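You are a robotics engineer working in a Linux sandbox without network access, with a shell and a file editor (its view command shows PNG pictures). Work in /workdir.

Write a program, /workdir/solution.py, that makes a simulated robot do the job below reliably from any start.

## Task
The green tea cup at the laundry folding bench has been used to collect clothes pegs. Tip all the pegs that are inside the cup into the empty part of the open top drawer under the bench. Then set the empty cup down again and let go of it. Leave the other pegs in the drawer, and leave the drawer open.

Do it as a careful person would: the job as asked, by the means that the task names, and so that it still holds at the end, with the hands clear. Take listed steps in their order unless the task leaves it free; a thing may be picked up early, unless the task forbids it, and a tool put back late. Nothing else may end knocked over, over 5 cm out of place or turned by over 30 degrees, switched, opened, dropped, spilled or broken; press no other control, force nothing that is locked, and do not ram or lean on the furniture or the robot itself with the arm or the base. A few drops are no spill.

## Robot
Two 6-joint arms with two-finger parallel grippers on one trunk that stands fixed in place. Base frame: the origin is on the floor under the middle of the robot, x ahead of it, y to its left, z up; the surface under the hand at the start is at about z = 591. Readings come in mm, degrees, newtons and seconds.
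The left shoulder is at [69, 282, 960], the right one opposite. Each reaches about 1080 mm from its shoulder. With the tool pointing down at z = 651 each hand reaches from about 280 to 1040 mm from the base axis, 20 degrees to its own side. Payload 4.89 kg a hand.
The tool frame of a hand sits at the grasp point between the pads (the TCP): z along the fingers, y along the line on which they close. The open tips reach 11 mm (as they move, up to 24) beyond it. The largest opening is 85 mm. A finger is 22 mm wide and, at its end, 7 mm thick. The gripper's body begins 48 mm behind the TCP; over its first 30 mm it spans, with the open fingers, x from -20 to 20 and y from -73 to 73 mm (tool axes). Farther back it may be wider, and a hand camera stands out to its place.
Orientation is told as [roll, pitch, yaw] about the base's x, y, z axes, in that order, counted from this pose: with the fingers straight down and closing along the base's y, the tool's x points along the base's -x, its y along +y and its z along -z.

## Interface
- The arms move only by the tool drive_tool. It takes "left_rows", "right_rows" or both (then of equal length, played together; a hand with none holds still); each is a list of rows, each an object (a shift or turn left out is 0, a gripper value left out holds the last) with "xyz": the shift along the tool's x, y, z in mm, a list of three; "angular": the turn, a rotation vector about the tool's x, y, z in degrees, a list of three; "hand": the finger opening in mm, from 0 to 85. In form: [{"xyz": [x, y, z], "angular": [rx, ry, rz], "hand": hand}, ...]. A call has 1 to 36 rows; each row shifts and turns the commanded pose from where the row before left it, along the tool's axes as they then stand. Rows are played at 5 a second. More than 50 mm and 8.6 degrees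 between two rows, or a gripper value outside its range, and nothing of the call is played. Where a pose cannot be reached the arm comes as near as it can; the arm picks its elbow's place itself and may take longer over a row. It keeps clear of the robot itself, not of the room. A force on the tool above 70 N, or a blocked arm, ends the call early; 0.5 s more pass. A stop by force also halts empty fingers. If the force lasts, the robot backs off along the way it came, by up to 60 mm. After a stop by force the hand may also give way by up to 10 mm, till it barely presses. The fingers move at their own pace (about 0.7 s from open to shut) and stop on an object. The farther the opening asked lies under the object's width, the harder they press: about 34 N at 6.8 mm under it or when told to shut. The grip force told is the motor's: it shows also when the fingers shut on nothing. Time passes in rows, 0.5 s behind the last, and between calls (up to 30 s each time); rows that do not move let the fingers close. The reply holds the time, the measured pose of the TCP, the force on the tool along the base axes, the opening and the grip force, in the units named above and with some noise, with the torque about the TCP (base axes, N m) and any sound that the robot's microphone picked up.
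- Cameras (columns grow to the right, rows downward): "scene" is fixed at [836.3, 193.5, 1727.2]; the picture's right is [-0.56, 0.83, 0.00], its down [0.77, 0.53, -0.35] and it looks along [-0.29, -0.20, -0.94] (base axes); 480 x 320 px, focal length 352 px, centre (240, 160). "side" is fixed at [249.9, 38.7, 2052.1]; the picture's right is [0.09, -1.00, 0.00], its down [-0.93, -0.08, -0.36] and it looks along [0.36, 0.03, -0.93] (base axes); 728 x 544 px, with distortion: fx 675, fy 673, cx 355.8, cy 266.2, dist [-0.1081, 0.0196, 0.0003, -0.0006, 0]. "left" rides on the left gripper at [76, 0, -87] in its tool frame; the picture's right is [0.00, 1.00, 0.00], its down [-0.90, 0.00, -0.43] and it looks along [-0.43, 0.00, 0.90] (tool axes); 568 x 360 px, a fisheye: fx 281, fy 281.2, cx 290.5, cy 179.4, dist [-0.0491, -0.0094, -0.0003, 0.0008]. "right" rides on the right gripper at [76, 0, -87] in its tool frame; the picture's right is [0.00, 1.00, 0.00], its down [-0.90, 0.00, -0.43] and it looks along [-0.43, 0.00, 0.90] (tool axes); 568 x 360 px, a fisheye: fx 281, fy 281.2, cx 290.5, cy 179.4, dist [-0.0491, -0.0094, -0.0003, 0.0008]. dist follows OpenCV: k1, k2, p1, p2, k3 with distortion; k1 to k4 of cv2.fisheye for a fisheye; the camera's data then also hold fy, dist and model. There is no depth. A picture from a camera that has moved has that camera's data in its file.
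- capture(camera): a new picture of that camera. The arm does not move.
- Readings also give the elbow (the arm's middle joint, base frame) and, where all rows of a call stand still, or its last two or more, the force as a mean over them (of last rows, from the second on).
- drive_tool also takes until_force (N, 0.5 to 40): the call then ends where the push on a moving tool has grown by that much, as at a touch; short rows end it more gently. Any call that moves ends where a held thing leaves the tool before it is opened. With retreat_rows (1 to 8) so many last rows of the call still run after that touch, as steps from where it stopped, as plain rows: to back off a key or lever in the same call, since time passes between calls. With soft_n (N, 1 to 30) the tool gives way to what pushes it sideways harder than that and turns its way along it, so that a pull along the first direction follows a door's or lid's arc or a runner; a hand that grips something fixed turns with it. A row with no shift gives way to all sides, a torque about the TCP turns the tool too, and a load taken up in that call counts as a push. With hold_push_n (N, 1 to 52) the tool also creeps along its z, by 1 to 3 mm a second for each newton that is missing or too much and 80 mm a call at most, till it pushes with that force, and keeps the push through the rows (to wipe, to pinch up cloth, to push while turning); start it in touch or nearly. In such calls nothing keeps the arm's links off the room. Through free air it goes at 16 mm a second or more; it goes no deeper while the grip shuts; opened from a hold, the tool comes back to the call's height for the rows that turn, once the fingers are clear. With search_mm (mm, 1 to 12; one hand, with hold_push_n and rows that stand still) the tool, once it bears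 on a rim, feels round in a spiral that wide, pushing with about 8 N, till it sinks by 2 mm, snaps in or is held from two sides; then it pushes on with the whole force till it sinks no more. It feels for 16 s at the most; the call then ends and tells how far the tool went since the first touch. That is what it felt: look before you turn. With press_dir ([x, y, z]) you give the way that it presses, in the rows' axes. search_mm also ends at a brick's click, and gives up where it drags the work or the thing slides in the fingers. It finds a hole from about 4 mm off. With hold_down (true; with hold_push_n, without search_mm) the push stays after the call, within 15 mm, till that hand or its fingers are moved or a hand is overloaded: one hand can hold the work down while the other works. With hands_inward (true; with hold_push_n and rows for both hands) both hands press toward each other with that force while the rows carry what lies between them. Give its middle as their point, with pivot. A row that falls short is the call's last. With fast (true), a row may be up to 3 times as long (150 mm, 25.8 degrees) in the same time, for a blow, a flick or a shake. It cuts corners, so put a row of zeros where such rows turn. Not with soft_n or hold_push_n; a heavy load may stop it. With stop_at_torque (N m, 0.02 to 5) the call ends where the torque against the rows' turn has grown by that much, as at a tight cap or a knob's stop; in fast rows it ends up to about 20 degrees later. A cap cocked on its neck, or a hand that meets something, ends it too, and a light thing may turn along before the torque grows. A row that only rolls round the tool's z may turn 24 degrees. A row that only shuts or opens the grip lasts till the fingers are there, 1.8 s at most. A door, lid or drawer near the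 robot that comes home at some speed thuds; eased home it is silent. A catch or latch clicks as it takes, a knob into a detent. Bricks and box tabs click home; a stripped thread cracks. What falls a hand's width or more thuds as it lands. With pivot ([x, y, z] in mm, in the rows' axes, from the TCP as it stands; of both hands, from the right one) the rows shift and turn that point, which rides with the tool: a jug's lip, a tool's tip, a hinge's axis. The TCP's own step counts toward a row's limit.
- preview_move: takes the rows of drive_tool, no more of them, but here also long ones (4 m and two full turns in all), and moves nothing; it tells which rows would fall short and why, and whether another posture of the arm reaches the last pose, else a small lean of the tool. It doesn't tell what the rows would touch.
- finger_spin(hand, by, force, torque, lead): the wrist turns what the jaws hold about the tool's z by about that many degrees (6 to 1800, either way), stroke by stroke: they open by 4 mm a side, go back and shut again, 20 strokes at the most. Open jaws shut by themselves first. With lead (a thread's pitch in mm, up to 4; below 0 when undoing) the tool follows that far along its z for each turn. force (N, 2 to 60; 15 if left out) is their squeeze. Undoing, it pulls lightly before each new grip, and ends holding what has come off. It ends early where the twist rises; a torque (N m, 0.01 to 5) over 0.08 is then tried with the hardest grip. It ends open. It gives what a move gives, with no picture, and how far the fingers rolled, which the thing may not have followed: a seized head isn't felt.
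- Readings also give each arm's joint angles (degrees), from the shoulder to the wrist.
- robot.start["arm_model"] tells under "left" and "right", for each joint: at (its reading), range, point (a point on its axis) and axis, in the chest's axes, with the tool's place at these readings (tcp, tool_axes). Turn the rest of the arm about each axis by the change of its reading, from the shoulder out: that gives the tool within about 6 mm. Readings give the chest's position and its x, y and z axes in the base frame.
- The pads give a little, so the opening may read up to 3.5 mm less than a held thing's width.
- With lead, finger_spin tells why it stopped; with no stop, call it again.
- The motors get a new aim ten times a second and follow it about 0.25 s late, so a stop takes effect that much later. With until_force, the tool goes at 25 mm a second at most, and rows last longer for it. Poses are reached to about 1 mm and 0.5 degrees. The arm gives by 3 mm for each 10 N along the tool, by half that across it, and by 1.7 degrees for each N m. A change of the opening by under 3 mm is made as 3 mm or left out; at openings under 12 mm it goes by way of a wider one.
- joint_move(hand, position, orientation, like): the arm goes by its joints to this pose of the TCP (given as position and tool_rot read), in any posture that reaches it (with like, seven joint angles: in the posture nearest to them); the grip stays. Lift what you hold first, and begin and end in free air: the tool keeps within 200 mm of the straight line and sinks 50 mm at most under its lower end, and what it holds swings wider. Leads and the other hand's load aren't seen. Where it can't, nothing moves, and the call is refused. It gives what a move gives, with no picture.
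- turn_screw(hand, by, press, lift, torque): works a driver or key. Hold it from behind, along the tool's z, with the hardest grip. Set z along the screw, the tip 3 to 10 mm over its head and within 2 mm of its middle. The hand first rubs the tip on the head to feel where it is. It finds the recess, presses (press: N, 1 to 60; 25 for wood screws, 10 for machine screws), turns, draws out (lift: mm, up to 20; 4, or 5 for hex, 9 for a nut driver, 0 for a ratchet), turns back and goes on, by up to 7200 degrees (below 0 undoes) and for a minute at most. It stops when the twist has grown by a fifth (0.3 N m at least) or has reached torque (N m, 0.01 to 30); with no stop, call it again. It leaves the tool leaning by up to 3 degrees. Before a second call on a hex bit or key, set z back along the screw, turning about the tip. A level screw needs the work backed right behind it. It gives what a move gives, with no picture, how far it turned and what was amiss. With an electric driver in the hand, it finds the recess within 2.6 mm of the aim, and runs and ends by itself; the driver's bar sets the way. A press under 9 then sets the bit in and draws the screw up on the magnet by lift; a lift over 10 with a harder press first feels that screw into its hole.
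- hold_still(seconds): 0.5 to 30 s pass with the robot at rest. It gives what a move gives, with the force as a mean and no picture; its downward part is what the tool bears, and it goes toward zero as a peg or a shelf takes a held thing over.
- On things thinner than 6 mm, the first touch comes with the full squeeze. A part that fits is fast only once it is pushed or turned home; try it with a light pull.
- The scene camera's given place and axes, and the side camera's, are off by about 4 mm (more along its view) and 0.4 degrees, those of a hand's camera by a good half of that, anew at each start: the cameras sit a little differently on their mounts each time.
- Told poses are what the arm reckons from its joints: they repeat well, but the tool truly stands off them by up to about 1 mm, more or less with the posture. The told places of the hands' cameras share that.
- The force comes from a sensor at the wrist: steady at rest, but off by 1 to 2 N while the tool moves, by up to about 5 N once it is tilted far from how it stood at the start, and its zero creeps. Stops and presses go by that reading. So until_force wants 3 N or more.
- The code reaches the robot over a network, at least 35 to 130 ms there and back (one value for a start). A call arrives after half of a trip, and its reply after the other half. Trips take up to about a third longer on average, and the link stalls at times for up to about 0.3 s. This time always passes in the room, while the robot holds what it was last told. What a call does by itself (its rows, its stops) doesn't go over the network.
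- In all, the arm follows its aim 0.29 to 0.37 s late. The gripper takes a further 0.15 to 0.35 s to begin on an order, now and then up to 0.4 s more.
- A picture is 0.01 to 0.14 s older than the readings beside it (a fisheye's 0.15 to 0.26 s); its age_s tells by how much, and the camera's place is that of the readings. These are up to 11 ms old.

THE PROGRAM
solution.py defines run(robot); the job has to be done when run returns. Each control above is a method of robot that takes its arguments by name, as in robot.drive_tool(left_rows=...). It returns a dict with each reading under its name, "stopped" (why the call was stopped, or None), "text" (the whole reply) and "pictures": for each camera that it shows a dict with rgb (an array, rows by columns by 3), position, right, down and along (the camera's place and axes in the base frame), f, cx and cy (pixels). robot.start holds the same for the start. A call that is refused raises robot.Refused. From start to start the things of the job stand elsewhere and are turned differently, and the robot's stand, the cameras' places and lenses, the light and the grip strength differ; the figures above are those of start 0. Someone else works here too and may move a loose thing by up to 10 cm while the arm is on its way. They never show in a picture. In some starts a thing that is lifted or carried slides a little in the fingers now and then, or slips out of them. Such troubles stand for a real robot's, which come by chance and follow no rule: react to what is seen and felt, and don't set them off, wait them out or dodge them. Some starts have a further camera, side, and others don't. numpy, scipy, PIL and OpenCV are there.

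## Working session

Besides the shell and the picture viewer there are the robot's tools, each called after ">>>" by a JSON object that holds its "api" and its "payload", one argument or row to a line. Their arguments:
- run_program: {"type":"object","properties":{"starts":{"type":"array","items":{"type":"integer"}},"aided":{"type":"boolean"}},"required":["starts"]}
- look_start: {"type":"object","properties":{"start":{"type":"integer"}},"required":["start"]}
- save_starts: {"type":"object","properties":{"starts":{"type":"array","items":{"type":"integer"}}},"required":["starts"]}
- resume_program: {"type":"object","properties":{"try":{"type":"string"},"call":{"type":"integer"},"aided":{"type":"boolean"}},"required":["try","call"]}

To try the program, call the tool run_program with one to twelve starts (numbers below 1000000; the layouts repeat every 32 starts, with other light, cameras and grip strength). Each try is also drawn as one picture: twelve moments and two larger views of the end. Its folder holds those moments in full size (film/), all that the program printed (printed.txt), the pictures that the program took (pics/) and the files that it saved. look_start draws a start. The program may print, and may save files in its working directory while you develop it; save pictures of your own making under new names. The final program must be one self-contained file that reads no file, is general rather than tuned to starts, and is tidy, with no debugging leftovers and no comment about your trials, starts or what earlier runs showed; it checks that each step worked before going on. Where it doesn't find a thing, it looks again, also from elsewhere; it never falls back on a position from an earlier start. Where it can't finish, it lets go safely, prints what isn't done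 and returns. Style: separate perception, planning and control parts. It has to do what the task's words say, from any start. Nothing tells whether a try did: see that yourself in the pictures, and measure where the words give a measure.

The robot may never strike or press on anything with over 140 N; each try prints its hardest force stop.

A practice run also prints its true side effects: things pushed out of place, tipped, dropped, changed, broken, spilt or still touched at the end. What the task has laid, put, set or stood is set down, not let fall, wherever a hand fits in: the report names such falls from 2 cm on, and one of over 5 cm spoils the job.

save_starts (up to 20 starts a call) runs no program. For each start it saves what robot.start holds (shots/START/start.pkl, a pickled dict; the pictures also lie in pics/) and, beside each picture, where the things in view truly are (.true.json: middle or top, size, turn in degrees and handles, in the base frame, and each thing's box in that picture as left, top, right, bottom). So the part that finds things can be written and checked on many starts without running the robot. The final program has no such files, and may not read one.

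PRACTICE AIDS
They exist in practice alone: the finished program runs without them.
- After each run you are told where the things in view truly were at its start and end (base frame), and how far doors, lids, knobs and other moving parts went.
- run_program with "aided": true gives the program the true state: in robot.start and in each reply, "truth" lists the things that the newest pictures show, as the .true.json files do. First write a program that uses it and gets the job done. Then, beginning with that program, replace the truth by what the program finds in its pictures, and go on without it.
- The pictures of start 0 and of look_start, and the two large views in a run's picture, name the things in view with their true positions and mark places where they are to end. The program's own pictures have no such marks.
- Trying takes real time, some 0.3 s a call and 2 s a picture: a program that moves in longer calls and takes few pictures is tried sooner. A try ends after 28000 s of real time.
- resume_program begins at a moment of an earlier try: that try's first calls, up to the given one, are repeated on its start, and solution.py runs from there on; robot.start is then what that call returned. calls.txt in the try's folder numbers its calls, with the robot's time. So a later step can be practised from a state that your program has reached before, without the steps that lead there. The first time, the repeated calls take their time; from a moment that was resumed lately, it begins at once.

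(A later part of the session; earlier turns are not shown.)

```bash
cd /workdir && cat src/c_plan.py
```

```text
# ---------------------------------------------------------------- planning
# A station is [x, y, z, heading, dip]: the TCP, the compass direction of the fingers and
# their angle below level. The jaws close level, and the camera is on top at small dips.
# The cup is gripped at a dip called the pitch, so that its tilt is dip minus pitch.

LIFT = 35.0
LOOK, NEAR = (115.0, 25.0), (70.0, 30.0)  # behind and above the grip, with the fingers over the rim's level
LEAST_CLEARANCE, AMPLE_CLEARANCE = 10.0, 24.0
PITCHES = (20.0, 24.0, 28.0, 32.0)
SAFE_TILTS = np.array([62.0, 70.0])  # at these the pegs stay in the cup
LOW_TILTS = np.array([80.0, 98.0, 114.0, 122.0, 130.0, 138.0, 145.0])  # taken just over the drawer's floor
LIP_RETREATS = np.array([0.0, 0.0, 0.0, 10.0, 28.0, 40.0, 40.0])  # meanwhile, so that pegs leaning on it fall flat
ENOUGH_TILT = 130.0
PEG_SLIDE = 10.0  # how far beyond the lip's first place the pegs come to rest


def poses_of(stations):
    stations = np.asarray(stations, float)
    angles = np.stack([stations[..., 3], stations[..., 4] + 90.0, np.full(stations.shape[:-1], 180.0)], -1)
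    axes = Rotation.from_euler("ZYZ", angles.reshape(-1, 3), degrees=True).as_matrix()
    return stations[..., :3], axes.reshape(stations.shape[:-1] + (3, 3))


def station_of(pose):
    position, axes = pose
    heading = np.degrees(np.arctan2(axes[0, 1], -axes[1, 1]))
    return np.r_[position, heading, 90.0 + np.degrees(np.arctan2(-axes[2, 0], -axes[2, 2]))]


def placing(point, positions, headings, dips):
    """The stations that bring a point, given in the tool's frame, to these positions."""
    stations = np.stack(np.broadcast_arrays(*np.moveaxis(positions, -1, 0), headings, dips), -1).astype(float)
    stations[..., :3] -= poses_of(stations)[1] @ point
    return stations


def moved(station, back=0.0, up=0.0):
    """The station drawn back along the fingers, and raised."""
    position, axes = poses_of(station)
    return np.concatenate([position - back * axes[..., 2] + up * UP, station[..., 3:]], -1)


def between(stations, step=25.0, swing=4.0):
    """The stations that follow the first one, with evenly spaced ones between them."""
    path = []
    for first, last in zip(stations, stations[1:]):
        change = np.r_[last[:3] - first[:3], wrap(last[3] - first[3]), last[4] - first[4]]
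        count = int(max(norm(change[:3]) / step, norm(change[3:]) / swing)) + 1
        path += [first + change * k / count for k in range(1, count + 1)]


class Arm:
    """One arm's kinematics, in the posture that it starts in: elbow up, wrist unflipped."""

    JOINTS = [0, 1, 3, 4, 5, 6]
    FOLDS = (18.0, 146.0)  # of the fifth joint; outside of them the wrist is nearly singular or near the fingers

    def __init__(self, start, side):
        model = start["arm_model"][side]
        chest_axes, self.chest = np.array(start["chest axes"]), np.array(start["chest position"])
        self.points = np.array(model["point"])[self.JOINTS] @ chest_axes + self.chest
        self.spins = unit(np.array(model["axis"])[self.JOINTS] @ chest_axes)
        self.home = np.array(model["at"])[self.JOINTS]
        self.limits = np.array(model["range"])[self.JOINTS]
        self.limits[4] = np.clip(self.limits[4], *self.FOLDS)
        self.home_pose = (np.array(model["tcp"]) @ chest_axes + self.chest,
                          (np.array(model["tool_axes"]) @ chest_axes).T)

        self.base, self.normal = self.points[0], self.spins[1]
        tcp, axes = self.home_pose
        self.hand_length = dot(tcp - self.points[4], axes[:, 2])
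        chain = np.array([*self.points[1:4], tcp - self.hand_length * axes[:, 2]])
        self.offsets = (chain - self.base) @ self.normal
        links = np.diff(chain - self.offsets[:, None] * self.normal, axis=0)
        self.lengths = norm(links)
        self.flip = np.sign(dot(np.cross(axes[:, 2], self.normal), links[2]))
        self.senses = np.sign(dot(self.spins, np.array([UP, *[self.normal] * 3, links[2], axes[:, 2]])))
        self.zero = self.bends(self.normal, *unit(links), axes)

    def bends(self, normal, upper, fore, wrist, axes):
        fingers = axes[..., 2]
        return np.stack([angle_about(UP, self.normal, normal), angle_about(normal, UP, upper),
                         angle_about(normal, upper, fore), angle_about(normal, fore, wrist),
                         angle_about(wrist, normal, fingers), angle_about(fingers, wrist, axes[..., 0])], -1)

    def pose_at(self, joints):
        position, axes = self.home_pose
        for point, spin, change in list(zip(self.points, self.spins, joints - self.home))[::-1]:
            rotation = turn(spin * change)
            position, axes = point + rotation @ (position - point), rotation @ axes
        return position, axes

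    def solve(self, position, axes):
        """For tool poses: the joint angles, whether they can be used, and the corners of
        the arm from the wrist's middle to the shoulder."""
        upper_length, fore_length, wrist_length = self.lengths
        middle = position - self.hand_length * axes[..., 2]
        x, y, _ = np.moveaxis(middle - self.base, -1, 0)
        ahead = np.sqrt(np.maximum(x * x + y * y - self.offsets[3] ** 2, 1.0))
        bearing = np.arctan2(y, x) - np.arctan2(self.offsets[3], ahead)
        normal = np.stack([-np.sin(bearing), np.cos(bearing), np.zeros_like(bearing)], -1)
        sideways = np.cross(axes[..., 2], normal)
        wrist = self.flip * unit(sideways)
        span = middle - wrist_length * wrist - self.base - self.offsets[3] * normal
        cosine = (dot(span, span) + upper_length ** 2 - fore_length ** 2) / (2 * upper_length * norm(span))
        cosine = np.clip(cosine, -1.0, 1.0)[..., None]
        upper = cosine * unit(span) + np.sqrt(1.0 - cosine ** 2) * np.cross(unit(span), normal)
        fore = unit(span - upper_length * upper)
        joints = self.home + self.senses * (self.bends(normal, upper, fore, wrist, axes) - self.zero)
        joints = self.limits.mean(1) + wrap(joints - self.limits.mean(1))
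        spare = np.minimum(joints - self.limits[:, 0] - [4, 4, 8, 4, 4, 2], self.limits[:, 1] - joints - 3.0)
        usable = (spare.min(-1) > 0) & (ahead > 100.0)
        elbow = self.base + upper_length * upper
        corners = [middle, middle - wrist_length * wrist, self.base + span + self.offsets[1] * normal,
                   elbow + self.offsets[1] * normal, elbow + self.offsets[0] * normal,
                   self.base + self.offsets[0] * normal]
        return joints, usable, corners

    @staticmethod
    def balls(position, axes, corners):
        """Balls (x, y, z, radius) that cover the hand with the wrist, and the rest of the arm."""
        def along(first, last, count, radius, beyond=0.0):
            centres = np.linspace(first, last + beyond * unit(last - first), count, axis=-2)
            return np.concatenate([centres, np.full(centres.shape[:-1] + (1,), radius)], -1)

        centres = position[..., None, :] + HAND_BALLS[:, :3] @ np.swapaxes(axes, -1, -2)
        hand = np.concatenate([centres, np.broadcast_to(HAND_BALLS[:, 3:], centres.shape[:-1] + (1,))], -1)
        middle, wrist, fore, elbow, upper, shoulder = corners
        return (np.concatenate([hand, along(middle, wrist, 4, 43.0, 22.0), along(wrist, fore, 5, 43.0, 22.0)], -2),
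                np.concatenate([along(fore, elbow, 10, 45.0), along(elbow, upper, 3, 62.0),
                                along(upper, shoulder, 8, 58.0)], -2))


def box_gaps(points, boxes):
    """How far each point is from the nearest of the boxes, each given as two corners."""
    points = points[..., None, :]
    return norm(np.maximum(np.maximum(boxes[:, 0] - points, points - boxes[:, 1]), 0.0)).min(-1)


def ball_gaps(first, second):
    """The least gap between two sets of balls."""
    first, second = first[..., :, None, :], second[..., None, :, :]
    return (norm(first[..., :3] - second[..., :3]) - first[..., 3] - second[..., 3]).min((-1, -2))


@dataclass
class Tip:
    down: np.ndarray  # stations from above the drawer down to its floor
    tilt: np.ndarray  # stations from there on, as the cup tilts
    clearance: float
    merit: float

    @property
    def up(self):
        return np.array([self.tilt[-1], *self.down[-2::-1]])


@dataclass
class Route:
    hold: Hold
    grip: np.ndarray  # the station at which the cup is taken
    carry: list  # stations from the lifted cup to above the drawer
    tip: Tip


class Planner:
    """Finds moves of one arm that keep clear of the furniture, the robot and its other arm."""

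    def __init__(self, arm, other_arm, drawer, cup):
        self.arm, self.drawer, self.cup = arm, drawer, cup
        gap, half, far = drawer.gap, BOX_HALF_WIDTH, 2000.0
        boxes = [[[gap, -far, 0], [gap + BENCH_DEPTH, far, BENCH_TOP + 3]],
                 [[gap + 40, -far, 0], [gap + BENCH_DEPTH, far, BENCH_TOP + 8]],
                 [[gap + BENCH_DEPTH - 60, -far, 0], [far, far, far]],
                 [[0, -FRONT_HALF_WIDTH, 0], [FRONT_THICKNESS, FRONT_HALF_WIDTH, FRONT_TOP]],
                 [[-35, -70, 0], [FRONT_THICKNESS + WALL_THICKNESS, 70, WALL_TOP + 15]],
                 [[0, -half, 0], [FRONT_THICKNESS + WALL_THICKNESS, half, WALL_TOP]],
                 [[0, -half, 0], [gap, WALL_THICKNESS - half, WALL_TOP]],
                 [[0, half - WALL_THICKNESS, 0], [gap, half, WALL_TOP]],
                 [[0, -half, 0], [gap, half, DRAWER_FLOOR]]]
        if cup is not None and cup.stands:  # whatever it stands on may spread out around it
            y = drawer.from_base(cup.foot)[1]
            boxes.append([[gap + 40, y - 500, 0], [gap + BENCH_DEPTH, y + 120, cup.foot[2]]])
        self.furniture = np.array(boxes)
        self.trunk = arm.chest + np.array([[[-120, -555, -260], [165, 555, -160]], [[-115, -30, -160], [-55, 30, 700]]])
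        self.fixed = np.concatenate([*Arm.balls(*other_arm.home_pose, other_arm.solve(*other_arm.home_pose)[2]),
                                     [[*(a.base + z * UP), 70.0] for a in (arm, other_arm) for z in (-110, -40, 20)]])

    def assess(self, position, axes, hold=None):
        """The clearance at each pose, far below zero where the arm can't take it, and the
        joint angles. With a hold, the cup in the hand counts too."""
        joints, usable, corners = self.arm.solve(position, axes)
        clearance = np.full(usable.shape, -1e3)
        position, axes = position[usable], axes[usable]
        hand, arm = Arm.balls(position, axes, [corner[usable] for corner in corners])
        balls = np.concatenate([hand, arm], -2)
        gaps = [(box_gaps(self.drawer.from_base(balls[..., :3]), self.furniture) - balls[..., 3]).min(-1),
                (box_gaps(balls[..., :3], self.trunk) - balls[..., 3]).min(-1),
                ball_gaps(balls[:, :-8], self.fixed) - 15.0,
                ball_gaps(hand[:, :len(HAND_BALLS)], arm)]
        if hold is not None:
            rings = position[:, None] + hold.cup_at().rings(CUP_PROFILE[[0, 1, 4]], 12) @ np.swapaxes(axes, -1, -2)
            gaps.append(box_gaps(self.drawer.from_base(rings), self.furniture).min(-1))
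        clearance[usable] = np.min(gaps, 0)
        return clearance, joints

    def path_clearance(self, stations, hold=None):
        clearance, joints = self.assess(*poses_of(np.vstack([stations[0], between(stations)])), hold)
        return clearance.min() if np.abs(np.diff(joints, axis=0)).max() < 20.0 else -1e3

    def transit(self, joints, pose):
        """Poses that take the empty hand from these joint angles to the pose, by as low
        an arc as is clear, also of the cup; None if there is none."""
        goal, usable, _ = self.arm.solve(*pose)
        if not usable:
            return None
        count = int(np.abs(goal - joints).max() / 4.0) + 3
        shares = np.linspace(0.0, 1.0, count + 1)[1:]
        positions, axes = map(np.array, zip(*[self.arm.pose_at(joints + (goal - joints) * s) for s in shares]))
        for arc in (0.0, 40.0, 80.0, 140.0):
            raised = positions + arc * np.sin(np.pi * shares)[:, None] * UP
            clearance, _ = self.assess(raised, axes)
            if self.cup is not None:
                balls = np.concatenate(Arm.balls(raised, axes, self.arm.solve(raised, axes)[2]), -2)
                clearance = np.minimum(clearance, ball_gaps(balls, np.array([[*self.cup.at(45.0), 48.0]])))
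            if clearance.min() >= min(AMPLE_CLEARANCE, clearance[0] - 2.0, clearance[-1] - 2.0) > 0.0:
                return list(zip(raised, axes))
        return None

    def roomy(self, stations):
        stations = np.array(stations)
        return stations[self.assess(*poses_of(stations))[0] > AMPLE_CLEARANCE]

    def drawer_lookouts(self):
        """Stations from which the hand's camera sees the whole drawer."""
        return self.roomy([[*self.drawer.to_base([0.55 * self.drawer.gap, side * 165.0, BENCH_TOP + 200.0]),
                            self.drawer.yaw + side * 90.0 + skew, 90.0] for skew in (0, 20, -20) for side in (-1, 1)])

    def bench_lookouts(self):
        """Stations from which the hand's camera sees a stretch of the bench."""
        return self.roomy([[*self.drawer.to_base([self.drawer.gap, y, BENCH_TOP + 250.0]), self.drawer.yaw + skew, 45.0]
                           for skew in (-35.0, 35.0) for y in (-150.0, -400.0, 150.0, 400.0)])

    def grips(self, hold):
        """The stations at which the cup can be taken, each with its clearance and wrist roll."""
        grips = placing(hold.cup_at().foot, self.cup.foot, np.arange(-180.0, 180.0, 2.0), hold.pitch)
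        ways = np.stack([grips, moved(grips, up=LIFT), moved(grips, *NEAR), moved(grips, *LOOK)], 1)
        clearance, joints = self.assess(*poses_of(ways))
        # Joints near their stops count as a tight place.
        spare = np.minimum(joints - self.arm.limits[:, 0], self.arm.limits[:, 1] - joints) * [2, 2, 0.5, 2, 2.5, 1.2]
        clearance = np.minimum(clearance.min(1), 12.0 + spare.min((1, 2)))
        good = (clearance > LEAST_CLEARANCE) & (np.ptp(joints, axis=1).max(1) < 40.0)
        return list(zip(grips[good], clearance[good], joints[good, 0, 5]))

    def tip_at(self, spot, heading, hold):
        """The way to tip the cup with its lip over this spot of the drawer's floor, at each
        tilt as low as is clear; None if there is none."""
        heights = np.arange(38.0, 150.0, 10.0)[:, None]
        spots = spot - LIP_RETREATS[:, None] * turn(heading * UP)[:, 0]
        choices = placing(hold.lip, spots + heights[..., None] * UP, heading, hold.pitch + LOW_TILTS)
        clearance = self.assess(*poses_of(choices), hold)[0]
        merits = np.minimum(clearance, AMPLE_CLEARANCE) - 0.2 * heights - 1e3 * (clearance < LEAST_CLEARANCE + 2.0)
        count = np.cumprod(merits.max(0) > -100.0).sum()
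        if count == 0 or LOW_TILTS[count - 1] < ENOUGH_TILT:
            return None
        best = merits.argmax(0)[:count]
        tilt = choices[best, np.arange(count)]
        rises = np.array([[BENCH_TOP - DRAWER_FLOOR + 110.0], heights[best[0]] + 100.0])
        down = np.vstack([placing(hold.lip, spot + rises * UP, heading, hold.pitch + SAFE_TILTS), tilt[0]])
        clearance = self.path_clearance([*down, *tilt[1:], down[1]], hold)
        merit = min(clearance, AMPLE_CLEARANCE) - 0.2 * heights[best[:5]].mean() + 2.0 * count
        return Tip(down, tilt, clearance, merit) if clearance > LEAST_CLEARANCE else None

    def tip(self, stretch, heading, hold):
        """The best way to tip the cup at this heading so that the pegs land in the middle
        of the empty stretch, or None."""
        y = np.mean(stretch) - PEG_SLIDE * np.sin(np.radians(heading - self.drawer.yaw))
        tips = [self.tip_at(self.drawer.to_base([share * self.drawer.gap, y, DRAWER_FLOOR]), heading, hold)
                for share in (0.5, 0.58, 0.66)]
        return max(filter(None, tips), key=lambda tip: tip.merit, default=None)

    def carry(self, lifted, above, hold, long_way):
        """A way from the lifted cup to above the drawer, and its clearance. Up to the bench's edge
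        the cup stays as low and upright as is clear. The long way has the hand spin round over
        the drawer, as the wrist can't roll past its stop."""
        ends = [above]
        if long_way:
            swing = wrap(above[3] - lifted[3])
            swing -= np.copysign(360.0, swing)
            ends = [np.r_[above[:3], lifted[3] + share * swing, above[4]] for share in (0.1, 0.4, 0.7, 1.0)]
        first, last = self.drawer.from_base([lifted[:3], above[:3]])[:, 0] - self.drawer.gap - CUP_RADIUS
        shift = max(first, 0.0) / (max(first, 0.0) - last) * (above - lifted)[:2]
        ways = [[lifted, lifted + [*shift, rise, 0.0, tilt], *ends]
                for rise in (0.0, 50.0) for tilt in (0.0, 6.0, 12.0, 20.0, 30.0)]
        clearances = [self.path_clearance(way, hold) for way in ways]
        k = np.argmax(np.minimum(clearances, AMPLE_CLEARANCE))
        return ways[k], clearances[k]

    def route(self, stretch):
        """The best way to take the cup, carry it and tip it away from the other pegs, or None."""
        along = self.drawer.yaw + np.copysign(90.0, np.mean(stretch))
        options = []
        for hold in map(Hold, PITCHES):
            grips = self.grips(hold)
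            tips = [self.tip(stretch, along + skew, hold) for skew in (0, -10, 10, -20, 20)] if grips else []
            for tip in filter(None, tips):
                roll = self.arm.solve(*poses_of(tip.down[0]))[0][5]
                for grip, clearance, grip_roll in grips:
                    swing = abs(grip_roll - roll)
                    merit = min(clearance, AMPLE_CLEARANCE) + tip.merit - 0.1 * abs(tip.down[0, 3] - along)
                    merit -= 0.03 * swing + 0.05 * abs(wrap(grip[3] - tip.down[0, 3]))
                    options.append((merit, hold, grip, tip, swing > 180.0, min(clearance, tip.clearance)))
        options.sort(key=lambda option: -option[0])
        for _, hold, grip, tip, long_way, clearance in options[:10] + options[10::max(1, len(options) // 60)]:
            carry, carry_clearance = self.carry(moved(grip, up=LIFT), tip.down[0], hold, long_way)
            if carry_clearance > max(LEAST_CLEARANCE, min(clearance, AMPLE_CLEARANCE) - 6.0):
                return Route(hold, grip, carry, tip)
        return None

    def rescue(self, route):
        """The way to take the cup from where it lies and to join the route above the drawer,
        or None. Its mouth is raised with the lift as far as the arm can, to keep the pegs in."""
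        hold, heading = route.hold, angle_about(UP, np.eye(3)[0], self.cup.axis)
        rise = LIFT + 10.0 + max(0.0, BENCH_TOP + LYING_HEIGHT - self.cup.middle[2])
        for skew, righting in itertools.product((0.0, -10.0, 10.0), (24.0, 12.0, 0.0)):
            grip = placing(hold.cup_at().middle, self.cup.middle, heading + skew, hold.pitch + LYING_TILT)
            lifted = grip + [0.0, 0.0, rise, 0.0, -righting]
            way_in = [moved(grip, *LOOK), moved(grip, *NEAR), moved(grip, up=10.0), lifted]
            if self.path_clearance(way_in) > LEAST_CLEARANCE:
                for long_way in (False, True):
                    carry, clearance = self.carry(lifted, route.tip.down[0], hold, long_way)
                    if clearance > LEAST_CLEARANCE:
                        return Route(hold, grip, carry, route.tip)
        return None

    def way_up(self, station):
        """The station high above this one to which the empty hand has the clearest way."""
        ends = [np.r_[station[:2], max(station[2], BENCH_TOP + 220.0), station[3], dip] for dip in (50.0, 70.0, 90.0)]
        return max(ends, key=lambda end: min(self.path_clearance([moved(station, up=20.0), end]), AMPLE_CLEARANCE))

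    def landing(self, grip, hold):
        """The station, at a dip near the grip's, that stands the held cup in its place as
        upright as is clear for the arm."""
        dips = sorted(grip[4] + np.arange(-14.0, 15.0, 2.0), key=lambda dip: abs(dip - hold.pitch))
        stations = placing(hold.cup_at().foot, self.cup.foot, grip[3], dips)
        clearance = self.assess(*poses_of(np.stack([stations, moved(stations, up=LIFT)])))[0].min(0)
        return stations[np.argmax(np.minimum(clearance, LEAST_CLEARANCE))]
```

```bash
cd /workdir && cat src/d_ctrl.py src/e_job.py
```

```text
# ---------------------------------------------------------------- control

OPEN = 85.0
MOST_ROWS = 36
REST = {"xyz": [0.0, 0.0, 0.0]}


class Unfinished(Exception):
    """The job can't go on; the text tells why."""


class CupLost(Exception):
    """The cup isn't between the fingers."""


class Hand:
    """Drives one arm and keeps its latest readings."""

    def __init__(self, robot, side):
        self.robot, self.side, self.readings = robot, side, robot.start
        self.arm = Arm(robot.start, side)
        self.gripping = False

    def read(self, name):
        return np.array(self.readings[f"{self.side}_{name}"], float)

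    @property
    def pose(self):
        axes = Rotation.from_euler("xyz", self.read("tool_rot"), degrees=True).as_matrix() @ TOOL_DOWN
        return self.read("position"), axes

    @property
    def station(self):
        return station_of(self.pose)

    @property
    def joints(self):
        return self.read("joint angles")[Arm.JOINTS]

    def look(self, camera=None):
        camera = camera or self.side
        return View(self.robot.capture(camera=camera)["pictures"][camera])

    def drive(self, rows, **options):
        """Plays the rows, and makes sure that a held cup is still there. Gives why it stopped, or None."""
        self.readings = self.robot.drive_tool(**{f"{self.side}_rows": rows}, **options)
        stopped = self.readings["stopped"]
        if self.gripping:
            if stopped:
                self.readings = self.robot.hold_still(seconds=0.5)
            if not 1.5 * CUP_RADIUS < self.read("opening") < 2.2 * CUP_RADIUS:
                raise CupLost
        return stopped

    def play(self, poses, step, **options):
        """Moves through the poses, by at most step mm a row. Gives why it stopped, or None."""
        position, axes = self.pose
        rows = []
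        for goal, goal_axes in poses:
            shift, twist = goal - position, turn_between(axes, goal_axes)
            count = int(max(norm(shift) / step, norm(twist) / 7.0)) + 1
            for _ in range(count):
                rows.append({"xyz": (shift @ axes / count).tolist(), "angular": (twist / count).tolist()})
                axes = axes @ turn(twist / count)
            position = goal
        rows += [REST, REST]
        for first in range(0, len(rows), MOST_ROWS):
            stopped = self.drive(rows[first:first + MOST_ROWS], **options)
            if stopped:
                return stopped
        return None

    def follow(self, poses):
        """Moves through free air, and makes sure that it has arrived."""
        poses = list(poses)
        stopped = self.play(poses, 40.0)
        if stopped:
            raise Unfinished(f"the arm was {stopped}")
        (position, axes), (goal, goal_axes) = self.pose, poses[-1]
        if norm(goal - position) > 8.0 or norm(turn_between(axes, goal_axes)) > 3.0:
            raise Unfinished("the arm fell short of a pose")

    def travel(self, stations, step=25.0, swing=4.0):
        """Moves through the stations, by at most step mm and swing degrees a row."""
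        self.follow(zip(*poses_of(between([self.station, *stations], step, swing))))

    def shake(self, stroke):
        """Jerks the hand by this shift in the tool's frame and back, a few times."""
        stopped = self.drive([{"xyz": stroke.tolist()}, {"xyz": (-stroke).tolist()}] * 4 + [REST] * 3)
        if stopped:
            raise Unfinished(f"the arm was {stopped}")

    def feel_toward(self, station):
        """Creeps toward the station, and tells whether it touched something on the way."""
        return self.play([poses_of(station)], 3.0, until_force=4.0) is not None

    def close(self):
        self.gripping = True
        self.drive([{"hand": 0.0}])

    def open(self):
        self.gripping = False
        self.drive([{"hand": OPEN}])
        if self.read("opening") < OPEN - 5.0:
            raise Unfinished("the fingers don't open")


# ---------------------------------------------------------------- the job

MOST_LOOKS, MOST_GRIPS, MOST_TIPS = 6, 7, 3
LEAST_STRETCH = 170.0
MOST_SLIDE, MOST_SWING = 10.0, 10.0  # of the cup in the fingers, before it is taken anew


class Job:
    """Finds the drawer and the cup, and sees the steps through, each with its check."""

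    def __init__(self, robot):
        self.robot = robot
        self.hand, self.idle = Hand(robot, "right"), Hand(robot, "left")
        self.views = []
        self.drawer = self.stretch = self.cup = self.route = self.hold = None
        self.home = None  # the cup as it last stood, and the route from there
        self.emptied = self.stood = False

    @property
    def planner(self):
        return Planner(self.hand.arm, self.idle.arm, self.drawer, self.cup)

    def try_going(self, pose):
        poses = self.planner.transit(self.hand.joints, pose)
        if poses is not None:
            self.hand.follow(poses)
        return poses is not None

    def go(self, pose):
        if not self.try_going(pose):
            raise Unfinished("there is no clear way for the arm")

    def change_hands(self):
        self.go(self.hand.arm.home_pose)
        self.hand, self.idle = self.idle, self.hand

    # Looking

    def room_views(self):
        """The views of the start, and then others from the hands raised and turned."""
        yield [View(picture) for picture in self.robot.start["pictures"].values()]
        for spin, hand in itertools.product((60.0, -60.0), (self.hand, self.idle)):
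            position, axes = hand.pose
            hand.follow([(position + 60.0 * UP, turn(spin * UP) @ axes)])
            views = [hand.look(), hand.look("scene")]
            hand.follow([(position, axes)])
            yield views

    def lookout_views(self, stations):
        """The views of the hand's camera from those of the stations to which there is a way."""
        return (self.hand.look() for station in stations if self.try_going(poses_of(station)))

    def find_drawer(self):
        for views in self.room_views():
            self.views += views
            self.drawer, found = fit_drawer(self.views, search_drawer(self.views))
            if found.max() > CLEAR_OUTLINE:
                return
        raise Unfinished("the open drawer can't be found")

    def find_cup(self, views):
        """Looks for the cup in these views, and then from places over the bench's edge."""
        cup = search_cup(views, self.drawer, STANDING)
        if cup is None:
            sightings = (search_cup([view, self.hand.look("scene")], self.drawer, STANDING)
                         for view in self.lookout_views(self.planner.bench_lookouts()))
            cup = next(filter(None, sightings), None)
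        if cup is None:
            raise Unfinished("the cup can't be found standing on the bench")
        self.cup = cup

    def find_cup_again(self):
        """Looks where the cup is and whether it stands, from here and then from other places."""
        lookouts = [*self.planner.drawer_lookouts()[:2], *self.planner.bench_lookouts()]
        views = itertools.chain([self.hand.look()], self.lookout_views(lookouts))
        sightings = (measure_cup(view, self.drawer, STANDING + LYING, SURE_OUTLINE) for view in views)
        cup = next(filter(None, sightings), None)
        if cup is None:
            raise Unfinished("the cup can't be found again")
        self.cup, self.stood = cup, cup.stands

    def find_empty_part(self):
        """Measures the drawer from close by, and finds where no pegs lie in it."""
        for _ in range(2):
            for view in self.lookout_views(self.planner.drawer_lookouts()):
                drawer, found = fit_drawer([*self.views, view], self.drawer)
                stretch = empty_stretch(*floor_marks(view, drawer, self.hand.pose))
                if found[-1] > 0.5 * CLEAR_OUTLINE and np.ptp(stretch) > LEAST_STRETCH:
                    self.drawer, self.stretch = drawer, stretch
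                    return
            self.change_hands()
        raise Unfinished("no empty part of the drawer can be found")

    def look_at_hold(self):
        """Measures how the cup sits in the fingers, and gives the view."""
        view = self.hand.look()
        self.hold = measure_hold(view, self.hand.pose, self.hold) or self.hold
        return view

    def sits_well(self):
        self.look_at_hold()
        meant = self.route.hold
        return abs(self.hold.height - meant.height) < MOST_SLIDE and abs(self.hold.pitch - meant.pitch) < MOST_SWING

    def sees_pegs(self):
        view = self.look_at_hold()
        return shows_pegs(view, self.hold.cup_at(self.hand.pose))

    # Taking the cup

    def plan(self):
        if self.cup.stands:
            self.route = self.planner.route(self.stretch)
            if self.route is None:
                self.route = Planner(self.idle.arm, self.hand.arm, self.drawer, self.cup).route(self.stretch)
                if self.route is None:
                    raise Unfinished("neither arm has a clear way to take the cup and tip it")
                self.change_hands()
        else:
            self.route = self.planner.rescue(self.home[1])
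            if self.route is None:
                raise Unfinished("the cup lies on its side, and there is no clear way to take it")

    def face_cup(self):
        """Goes to where the way to the grip begins, and gives the view from there."""
        self.plan()
        self.go(poses_of(moved(self.route.grip, *LOOK)))
        return self.hand.look()

    def reach_round_cup(self):
        """Brings the open fingers round the cup in three steps with a look after each.
        Tells whether the cup was where it was expected each time."""
        far = self.face_cup()
        cup = measure_cup(far, self.drawer, STANDING + LYING if self.home else STANDING)
        if cup is None:
            if self.home:
                self.find_cup_again()
            else:
                self.find_cup([self.hand.look("scene")])
            return False
        shift, self.cup = norm(cup.foot - self.cup.foot), cup
        if shift > 30.0:
            return False

        self.plan()
        self.go(poses_of(moved(self.route.grip, *NEAR)))
        cup, found = fit_cup([far, self.hand.look()], self.cup)
        if found.min() < CLEAR_OUTLINE:
            return False
        self.cup = cup

        grip = placing(self.route.hold.cup_at().middle, cup.middle, *self.route.grip[3:])
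        if cup.stands:
            self.hand.travel([grip], 12.0)
        else:
            self.hand.feel_toward(grip)
        cup, found = fit_cup([self.hand.look()], self.cup)
        if found[0] < CLEAR_OUTLINE or norm(cup.foot - self.cup.foot) > 9.0:
            self.back_off()
            return False
        return True

    def take_cup(self):
        if not any(self.reach_round_cup() for _ in range(MOST_LOOKS)):
            raise Unfinished("the fingers can't be brought round the cup")
        if self.cup.stands:
            self.home = (self.cup, self.route)
        self.hold, self.stood = self.route.hold, False
        self.hand.close()
        self.hand.travel([self.hand.station + self.route.carry[0] - self.route.grip], 10.0)

    # Tipping

    def carry_over(self, last_chance):
        """Carries the cup to above the drawer, and tells whether it can be tipped. It can't
        where it has slid far in the fingers, unless this is the last chance."""
        if self.cup.stands and not self.sits_well() and not last_chance:
            return False
        self.hand.travel(self.route.carry[1:])
        self.cup, self.route = self.home
        return self.sits_well() or last_chance

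    def empty_cup(self):
        """Tips the cup till no peg is seen in it."""
        for _ in range(MOST_TIPS):
            tip = self.planner.tip(self.stretch, self.route.tip.down[0, 3], self.hold)
            if tip is None:
                return
            self.hand.travel(tip.down)
            self.hand.travel(tip.tilt[1:], 12.0, 2.0)
            if self.sees_pegs():
                self.hand.shake(-25.0 * self.hold.cup_at().axis)
            self.hand.travel(tip.up)
            if not self.sees_pegs():
                self.emptied = True
                return

    # Putting the cup back

    def rise_to(self, height):
        station = self.hand.station
        if station[2] < height:
            self.hand.travel([moved(station, up=height - station[2])])

    def back_off(self):
        station = self.hand.station
        self.hand.travel([moved(station, *NEAR), moved(station, *LOOK)], 15.0)

    def carry_back(self):
        """Takes the cup back to above its place, from wherever it is on its way."""
        way = np.vstack([self.route.carry[0], between(self.route.carry)])
        self.rise_to(way[:, 2].min() - 20.0)
        station = self.hand.station
        nearest = np.argmin(norm(way[:, :3] - station[:3]) + np.abs(wrap(way[:, 3] - station[3])))
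        if nearest > 0:
            self.hand.travel(moved(way[nearest::-1], up=max(0.0, self.hold.height - GRIP_HEIGHT)), 26.0, 4.1)
            self.look_at_hold()

    def put_back(self):
        """Stands the cup where it was taken from, feeling for the touch, and lets go."""
        self.carry_back()
        landing = self.planner.landing(self.route.grip, self.hold)
        self.hand.travel([moved(landing, up=np.clip(self.hand.station[2] - landing[2], 5.0, 20.0))], 10.0)
        if not self.hand.feel_toward(moved(landing, up=-15.0)):
            raise Unfinished("the cup found nothing to stand on")
        self.hand.open()
        self.back_off()

    def check_pegs_landed(self):
        for view in self.lookout_views(self.planner.drawer_lookouts()):
            marks, _ = floor_marks(view, self.drawer, self.hand.pose, contrast=0.2)
            if (np.abs(marks[:, 1] - np.mean(self.stretch)) < 0.5 * np.ptp(self.stretch) - 10.0).any():
                return
        raise Unfinished("no tipped peg is seen in the empty part of the drawer")

    # The whole

    def work(self):
        self.find_drawer()
        self.find_cup(self.views)
        self.find_empty_part()
        for grips_left in reversed(range(MOST_GRIPS)):
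            try:
                self.take_cup()
                if self.carry_over(last_chance=grips_left == 0) and not self.emptied:
                    self.empty_cup()
                self.put_back()
            except CupLost:
                self.hand.open()
                self.hand.travel([self.planner.way_up(self.hand.station)])
            self.find_cup_again()
            if self.emptied and self.stood:
                return self.check_pegs_landed()
        raise Unfinished("the cup has been taken too often")

    def let_go_safely(self):
        """Puts a held cup back, or else lowers it onto whatever lies below, and lets go."""
        if self.hand.gripping:
            with suppress(Exception):
                self.put_back()
        if self.hand.gripping:
            with suppress(Exception):
                self.hand.feel_toward(moved(self.hand.station, up=DRAWER_FLOOR - self.hand.station[2]))
            with suppress(Exception):
                self.hand.open()
                self.back_off()


def run(robot):
    job = Job(robot)
    try:
        job.work()
        print("Done: the pegs are in the drawer and the empty cup stands on the bench.")
    except Exception as reason:  # whatever went wrong, the hand mustn't be left holding the cup
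        job.let_go_safely()
        print(f"Not done: {reason}.",
              "The cup was seen empty." if job.emptied else "The pegs may still be in the cup.",
              "It was seen standing." if job.stood else "It wasn't seen standing at the end.")
```

```bash
cd /workdir && cat src/b_perc.py
```

```text
# ---------------------------------------------------------------- perception

CLEAR_OUTLINE = 0.45  # the share of a thing's outline that has to be found
SURE_OUTLINE = 0.57  # and of the cup's, to be sure of how it rests

# The ways in which the cup may rest, each as the height of its middle and its axis.
STANDING = [(BENCH_TOP + 15.0 + 0.5 * CUP_HEIGHT, UP)]
LYING = [(ground + LYING_HEIGHT, turn(heading * UP) @ turn([0.0, LYING_TILT, 0.0]) @ UP)
         for ground in (BENCH_TOP + 5.0, DRAWER_FLOOR) for heading in range(0, 360, 15)]


class View:
    """One picture with its camera's geometry."""

    def __init__(self, picture):
        self.rgb = cv2.GaussianBlur(np.asarray(picture["rgb"], np.float32), (0, 0), 0.7)
        self.eye = np.array(picture["position"], float)
        self.axes = np.array([picture["right"], picture["down"], picture["along"]], float)
        self.focal = np.array([picture["f"], picture.get("fy", picture["f"])], float)
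        self.centre = np.array([picture["cx"], picture["cy"]], float) - 0.5
        self.fisheye = picture.get("model") == "fisheye"
        self.dist = np.zeros(5) if picture.get("dist") is None else np.array(picture["dist"], float)

    def project(self, points):
        """The pixels of the points, and which of them lie in the picture."""
        x, y, z = np.moveaxis((points - self.eye) @ self.axes.T, -1, 0)
        side = np.hypot(x, y) + 1e-9
        angle = np.arctan2(side, z)
        if self.fisheye:
            scale = angle * np.polyval([*self.dist[3::-1], 1.0], angle ** 2) / side
            u, v = x * scale, y * scale
        else:
            k1, k2, p1, p2, k3 = self.dist
            x, y = x / np.maximum(z, 1.0), y / np.maximum(z, 1.0)
            r2 = x * x + y * y
            scale = np.polyval([k3, k2, k1, 1.0], r2)
            u = x * scale + 2 * p1 * x * y + p2 * (r2 + 2 * x * x)
            v = y * scale + 2 * p2 * x * y + p1 * (r2 + 2 * y * y)
        pixels = np.stack([u, v], -1) * self.focal + self.centre
        inside = (pixels >= 1).all(-1) & (pixels <= np.array(self.rgb.shape[1::-1]) - 2).all(-1)
        return pixels, inside & (angle < 1.03)

    def ray(self, pixel):
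        matrix = np.array([[self.focal[0], 0, self.centre[0]], [0, self.focal[1], self.centre[1]], [0, 0, 1]])
        undistort = cv2.fisheye.undistortPoints if self.fisheye else cv2.undistortPoints
        x, y = undistort(np.array([[pixel]], float), matrix, self.dist).ravel()
        return unit(np.array([x, y, 1.0]) @ self.axes)

    def colours(self, points):
        """The colours at a two-dimensional array of points, and which of them are seen."""
        pixels, seen = self.project(points)
        pixels = np.clip(pixels, -1, 1e4).astype(np.float32)
        return cv2.remap(self.rgb, pixels, None, cv2.INTER_LINEAR, borderMode=cv2.BORDER_REPLICATE), seen


def greenness(rgb):
    return (rgb[..., 1] - np.maximum(rgb[..., 0], rgb[..., 2])) / (rgb[..., 1] + 20.0)


def green_beyond(rgb):
    """For lines of colours: the most green that is still to come along each line. So the
    cup's gold band and the gleam on its rim don't pass for its outline."""
    green = (rgb[..., 1] - 0.5 * (rgb[..., 0] + rgb[..., 2])) / (rgb[..., 1] + 30.0)
    return np.maximum.accumulate(np.minimum(green, 0.25)[:, ::-1], axis=1)[:, ::-1]


def paleness(rgb):
    """High for white and grey, low for wood."""
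    return 0.5 * np.log((rgb[..., 2] + 20.0) / (rgb[..., 0] + 20.0))


def trace_outline(view, points, outward, quality, reach):
    """Looks across an expected outline, reach pixels each way, for the edge at which
    the quality drops. Gives the rays to the edge and how clear it is there (0 to 1)."""
    steps = np.arange(-reach - 3.0, reach + 3.1, 0.5)
    sight = unit(points - view.eye)
    rays = sight[:, None] + outward[:, None] * steps[:, None] / view.focal[0]
    rgb, seen = view.colours(view.eye + 100.0 * rays)
    level = quality(rgb)
    drop = np.clip((level[:, :-12] - level[:, 12:]) / 0.12, 0.0, 1.0)
    contrast = norm(rgb[:, 4:-8] - rgb[:, 8:-4]) / (rgb[:, 6:-6].mean(-1).mean(-1, keepdims=True) + 20.0)
    strength = ndimage.gaussian_filter1d(drop * contrast * seen[:, :-12] * seen[:, 12:], 1.0, axis=1)
    best = strength.argmax(1)
    rows = np.arange(len(points))
    return unit(rays[rows, best + 6]), np.clip(strength[rows, best] / 0.2, 0.0, 1.0)


def fit_outline(views, outline, guess, leeway, quality, reaches):
    """Moves a model till its outline lies on the edges in the pictures.

    outline(values, eye) gives points of the outline, their outward directions and which
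    of them the eye can see. Gives the values and, for each view, the share of the
    outline that was found."""
    guess, stiffness = np.array(guess, float), np.diag(1.0 / np.square(leeway))
    values = guess
    for reach in reaches:
        misses, slopes, weights, counts = [], [], [], []
        for view in views:
            points, outward, usable = outline(values, view.eye)
            rays, clarity = trace_outline(view, points, outward, quality, reach)
            trials = [points] + [outline(values + nudge, view.eye)[0] for nudge in 0.1 * np.eye(len(values))]
            miss = dot(unit(np.array(trials) - view.eye) - rays, outward) * view.focal[0]
            misses.append(miss[0])
            slopes.append((miss[1:] - miss[0]).T / 0.1)
            weights.append(clarity * usable)
            counts.append(max(usable.sum(), 1))
        miss, slope, weight = np.concatenate(misses), np.concatenate(slopes), np.concatenate(weights)
        step = np.zeros(len(values))
        for spread in np.geomspace(reach, max(1.0, reach / 6.0), 8):
            pull = slope.T * weight / (1.0 + ((miss + slope @ step) / spread) ** 2) ** 2
            step = -np.linalg.solve(pull @ slope + stiffness, pull @ miss + stiffness @ (values - guess))
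        values = values + step
    found = [((np.abs(miss + slope @ step) < 2.0) & (weight > 0.4)).sum() / count
             for miss, slope, weight, count in zip(misses, slopes, weights, counts)]
    return values, np.array(found)


def drawer_outline(values, eye):
    """Where the pale drawer borders on the wood of the floor and of the bench."""
    drawer = Drawer(*values)
    x, y, _ = local = drawer.from_base(eye)
    half, wide = BOX_HALF_WIDTH, FRONT_HALF_WIDTH
    bench_z = BENCH_TOP if x > drawer.gap else BENCH_UNDERSIDE
    edges = [([0, -wide, FRONT_TOP], [0, wide, FRONT_TOP], [-1, 0, 1], x > 0),
             ([drawer.gap, -half, bench_z], [drawer.gap, half, bench_z], [1, 0, 0], True)]
    for side in (-1, 1):
        edges.append(([30, side * half, WALL_TOP], [220, side * half, WALL_TOP], [0, side, 1], side * y < half))
        edges.append(([0, side * wide, WALL_TOP + 20], [0, side * wide, FRONT_TOP], [0, side, 0], side * y < wide))
    points, outward, usable = [], [], []
    for first, last, away, outlined in edges:
        line = np.linspace(first, last, 30 if first[2] == last[2] else 10)
        normal = unit(np.cross(line[-1] - line[0], line - local))
        over_bench = line + (local - line) * ((BENCH_TOP - line[:, 2]) / (local[2] - line[:, 2]))[:, None]
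        points.append(line)
        outward.append(normal * np.sign(normal @ away)[:, None])
        usable.append(outlined & ((over_bench[:, 0] < drawer.gap - 10) | (first[0] == drawer.gap)))
    return drawer.to_base(np.concatenate(points)), np.concatenate(outward) @ drawer.axes.T, np.concatenate(usable)


def fit_drawer(views, guess):
    """The drawer as its edges in the views have it, and how well they were found."""
    values, found = fit_outline(views, drawer_outline, [guess.x, guess.y, guess.yaw, guess.gap],
                                [20.0, 20.0, 3.0, 20.0], paleness, (8, 5, 3))
    return Drawer(*values), found


def edge_field(views, grid, height):
    """The edges of all views, laid on a level plane: their direction at twice its
    angle (two layers) and the way in which the colour turns from pale to wood (two more)."""
    points = np.dstack([grid, np.full(grid.shape[:2], height)])
    field = np.zeros(grid.shape[:2] + (4,), np.float32)
    for view in views:
        rgb, seen = view.colours(points)
        rgb = cv2.GaussianBlur(rgb, (0, 0), 0.8)
        gx, gy = np.gradient(np.log(rgb + 20.0), axis=(0, 1))
        power = (dot(gx, gx) + dot(gy, gy))[..., None]
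        direction = np.dstack([dot(gx, gx) - dot(gy, gy), 2 * dot(gx, gy)]) / (power + 0.015)
        slope = np.dstack(np.gradient(-paleness(rgb)))
        slope /= norm(slope)[..., None] + 0.03
        field += np.dstack([direction, slope]) * ndimage.binary_erosion(seen, iterations=2)[..., None]
    return cv2.GaussianBlur(field, (0, 0), 0.8)


def search_drawer(views):
    """The most drawer-like place within the arms' reach, from a vote of edges."""
    cell, half = 7.0, 150
    middle = np.array([400.0, 0.0])
    ticks = np.arange(-half, half + 1.0)
    cells = np.dstack(np.meshgrid(ticks, ticks, indexing="ij"))
    fields = [edge_field(views, middle + cell * cells, height) for height in (FRONT_TOP, BENCH_TOP - 8, WALL_TOP)]

    def shifted(image, x, y):
        return np.roll(image, (-round(x / cell), -round(y / cell)), (0, 1))

    best = (-np.inf, None)
    for yaw in np.arange(-120.0, 121.0, 1.5):
        axes = turn(yaw * UP)[:2, :2]
        where = (cells @ axes.T + half)[..., ::-1].astype(np.float32)
        front, bench, walls = [cv2.remap(field, where, None, cv2.INTER_LINEAR) for field in fields]
        twice = turn(2 * yaw * UP)[:2, 0]
        long, short = (round(2 * BOX_HALF_WIDTH / cell), 1), (1, round(180 / cell))
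        score = cv2.blur(front[..., :2] @ twice - front[..., 2:] @ axes[:, 0], long)
        for side in (-1, 1):
            wall = cv2.blur(side * walls[..., 2:] @ axes[:, 1] - walls[..., :2] @ twice, short)
            score += 0.5 * shifted(wall, 120, side * BOX_HALF_WIDTH)
        edge = cv2.blur(bench[..., :2] @ twice + bench[..., 2:] @ axes[:, 0], long)
        gaps = np.arange(28, 58) * cell
        scores = np.array([score + shifted(edge, gap, 0) for gap in gaps])
        k, i, j = np.unravel_index(scores.argmax(), scores.shape)
        if scores[k, i, j] > best[0]:
            best = (scores[k, i, j], Drawer(*(middle + cell * axes @ cells[i, j]), yaw, gaps[k]))
    return best[1]


def cup_outline(cup, eye):
    """The points of the cup that stand out farthest to each side as the eye sees it."""
    points = cup.rings(CUP_PROFILE, 96)
    sight = unit(cup.at(0.75 * CUP_HEIGHT) - eye)
    flat = (points - eye) / ((points - eye) @ sight)[:, None]
    ways = circle(60) @ across(sight)
    points = points[(flat @ ways.T).argmax(0)]
    rays = unit(points - eye)
    return points, unit(np.cross(np.cross(ways, sight), -rays)), np.ones(len(points), bool)


def fit_cup(views, guess):
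    """The cup, shifted and spun about the vertical onto its outline in the views, and how well that was found."""
    def cup_of(values):
        return Cup.around(values[:3], turn(values[3] * UP) @ guess.axis)

    leeway = [20.0, 20.0, 10.0 if guess.stands else 1.5, 15.0]
    fits = [fit_outline(views, lambda values, eye: cup_outline(cup_of(values), eye), [*guess.middle, 0.0],
                        leeway, green_beyond, (reach, 10, 6, 3, 3)) for reach in (8, 12, 16, 20)]
    values, found = max(fits, key=lambda fit: fit[1].min())
    return cup_of(values), found


def green_patches(view):
    """The convex outlines of the green patches in a picture."""
    mask = ndimage.binary_opening(greenness(view.rgb) > 0.08).astype(np.uint8)
    for bridge in (3, 7, 13):
        joined = cv2.morphologyEx(mask, cv2.MORPH_CLOSE, np.ones((bridge, bridge), np.uint8))
        for contour in cv2.findContours(joined, cv2.RETR_EXTERNAL, cv2.CHAIN_APPROX_SIMPLE)[0]:
            if cv2.contourArea(contour) > 80:
                yield cv2.convexHull(contour).astype(np.float32)


def middle_of(polygon):
    moments = cv2.moments(polygon)
    return np.array([moments["m10"], moments["m01"]]) / moments["m00"]


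def match_patch(view, patch, height, axis):
    """The cup with this axis and its middle at that height that would make the patch, and how
    well the two overlap (0 to 1)."""
    aim = middle_of(patch)
    for _ in range(3):
        ray = view.ray(aim)
        if ray[2] > -0.1:
            return None, 0.0
        cup = Cup.around(view.eye + ray * (height - view.eye[2]) / ray[2], axis)
        shape = cv2.convexHull(view.project(cup.rings(CUP_PROFILE))[0].astype(np.float32))
        aim = aim + middle_of(patch) - middle_of(shape)
    shared = cv2.intersectConvexConvex(patch, shape)[0]
    return cup, shared / (cv2.contourArea(patch) + cv2.contourArea(shape) - shared)


def search_cup(views, drawer, postures):
    """Roughly where the cup rests in one of these postures, by the best of the views, or None."""
    best = (0.6, None)
    for view in views:
        for patch, (height, axis) in itertools.product(green_patches(view), postures):
            cup, overlap = match_patch(view, patch, height, axis)
            near, far = (drawer.gap, drawer.gap + BENCH_DEPTH) if height > BENCH_TOP else (0.0, drawer.gap)
            if overlap > best[0] and near < drawer.from_base(cup.middle)[0] < far:
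                best = (overlap, cup)
    return best[1]


def band_is_at_mouth(view, cup):
    """Whether a bright line, as the gold band makes, is seen near the cup's mouth rather than near its foot."""
    side = unit(np.cross(cup.axis, view.eye - cup.middle))
    front = np.cross(side, cup.axis)
    line = cup.at(np.arange(-8.0, CUP_HEIGHT + 9.0)[:, None]) + 0.9 * CUP_RADIUS * front
    rgb, _ = view.colours(np.array([line + offset * side for offset in (-12.0, -6.0, 0.0, 6.0, 12.0)]))
    level = np.log(rgb[..., 0] + 15.0).mean(0)
    ridge = level - ndimage.grey_opening(level, 9)
    return ridge[-27:-7].max() > ridge[7:27].max()


def measure_cup(view, drawer, postures, least=CLEAR_OUTLINE):
    """The cup as it rests in one of these postures in a close view, or None."""
    cup = search_cup([view], drawer, postures)
    if cup is None:
        return None
    if not cup.stands and not band_is_at_mouth(view, cup):
        cup = Cup.around(cup.middle, cup.axis * [-1.0, -1.0, 1.0])
    cup, found = fit_cup([view], cup)
    return cup if found[0] > least else None


def measure_hold(view, pose, hold):
    """How the cup sits in the fingers now, as it may have slid or swung; None if that can't be seen."""
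    def outline(values, eye):
        return cup_outline(Hold(*values).cup_at(pose), eye)

    fits = [fit_outline([view], outline, np.add(astuple(hold), [0.0, slide, 0.0, 0.0]), [2.5, 10.0, 1.2, 3.0],
                        green_beyond, (24, 12, 6, 3, 3)) for slide in (0.0, 12.0, -12.0, 24.0, -24.0, 36.0)]
    values, found = max(fits, key=lambda fit: fit[1][0])
    return Hold(*values) if found[0] > CLEAR_OUTLINE else None


def floor_marks(view, drawer, hand_pose, contrast=0.3):
    """Where small things stand out from the drawer's floor by this contrast, as points in
    the drawer's frame, and the stretch along the drawer that the view shows."""
    inner = BOX_HALF_WIDTH - WALL_THICKNESS - 14.0
    xs, ys = np.arange(42.0, drawer.gap + 20.0, 2.0), np.arange(-inner, inner, 2.0)
    grid = np.dstack([*np.meshgrid(xs, ys, indexing="ij"), np.full((len(xs), len(ys)), DRAWER_FLOOR + 6.0)])
    points = drawer.to_base(grid)
    rgb, seen = view.colours(points)
    eye = drawer.from_base(view.eye)
    for height, low, high in ((FRONT_TOP, FRONT_THICKNESS + 8.0, np.inf), (BENCH_TOP, -np.inf, drawer.gap - 8.0),
                              (BENCH_UNDERSIDE, -np.inf, drawer.gap - 8.0)):
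        x = grid[..., 0] + (eye[0] - grid[..., 0]) * (height - DRAWER_FLOOR) / (eye[2] - DRAWER_FLOOR)
        seen &= (low < x) & (x < high)
    sight = unit(points - view.eye)
    for ball, radius in zip(hand_pose[0] + FINGER_BALLS[:, :3] @ hand_pose[1].T, FINGER_BALLS[:, 3]):
        seen &= norm(np.cross(sight, ball - view.eye)) > radius + 3.0
    level = np.log(rgb + 20.0)
    ground = np.dstack([ndimage.median_filter(layer, 17) for layer in np.moveaxis(level, -1, 0)])
    marked = (norm(level - ground) > contrast) & seen
    labels, count = ndimage.label(marked)
    marked &= np.bincount(labels.ravel())[labels] >= 20
    shown = ys[seen.mean(0) > 0.5]
    return grid[marked][:, :2], ((shown.min(), shown.max()) if len(shown) else (0.0, 0.0))


def empty_stretch(marks, shown):
    """The longest stretch along the drawer in which nothing lies."""
    stops = np.sort(np.concatenate([shown, np.clip(marks[:, 1], *shown)]))
    k = np.diff(stops).argmax()
    return stops[k], stops[k + 1]


def shows_pegs(view, cup):
    """Whether anything but the plain green inside is seen through the cup's mouth."""
    ticks = np.arange(-MOUTH_RADIUS, MOUTH_RADIUS, 0.5)
    grid = np.dstack(np.meshgrid(ticks, ticks))
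    rgb, seen = view.colours(cup.at(CUP_HEIGHT) + grid @ across(cup.axis))
    inside = seen & (norm(grid) < MOUTH_RADIUS - 3.0)
    tint = np.log(cv2.GaussianBlur(rgb, (0, 0), 1.5) + 8.0)
    coloured = np.maximum(tint[..., 0], tint[..., 2]) - tint[..., 1] > 0.25
    level = np.log(rgb + 15.0)
    edged = norm(cv2.GaussianBlur(level, (0, 0), 1.0) - cv2.GaussianBlur(level, (0, 0), 2.5)) > 0.12
    return (coloured & inside).sum() > 0.015 * inside.sum() or (edged & inside).sum() > 0.085 * inside.sum()
```

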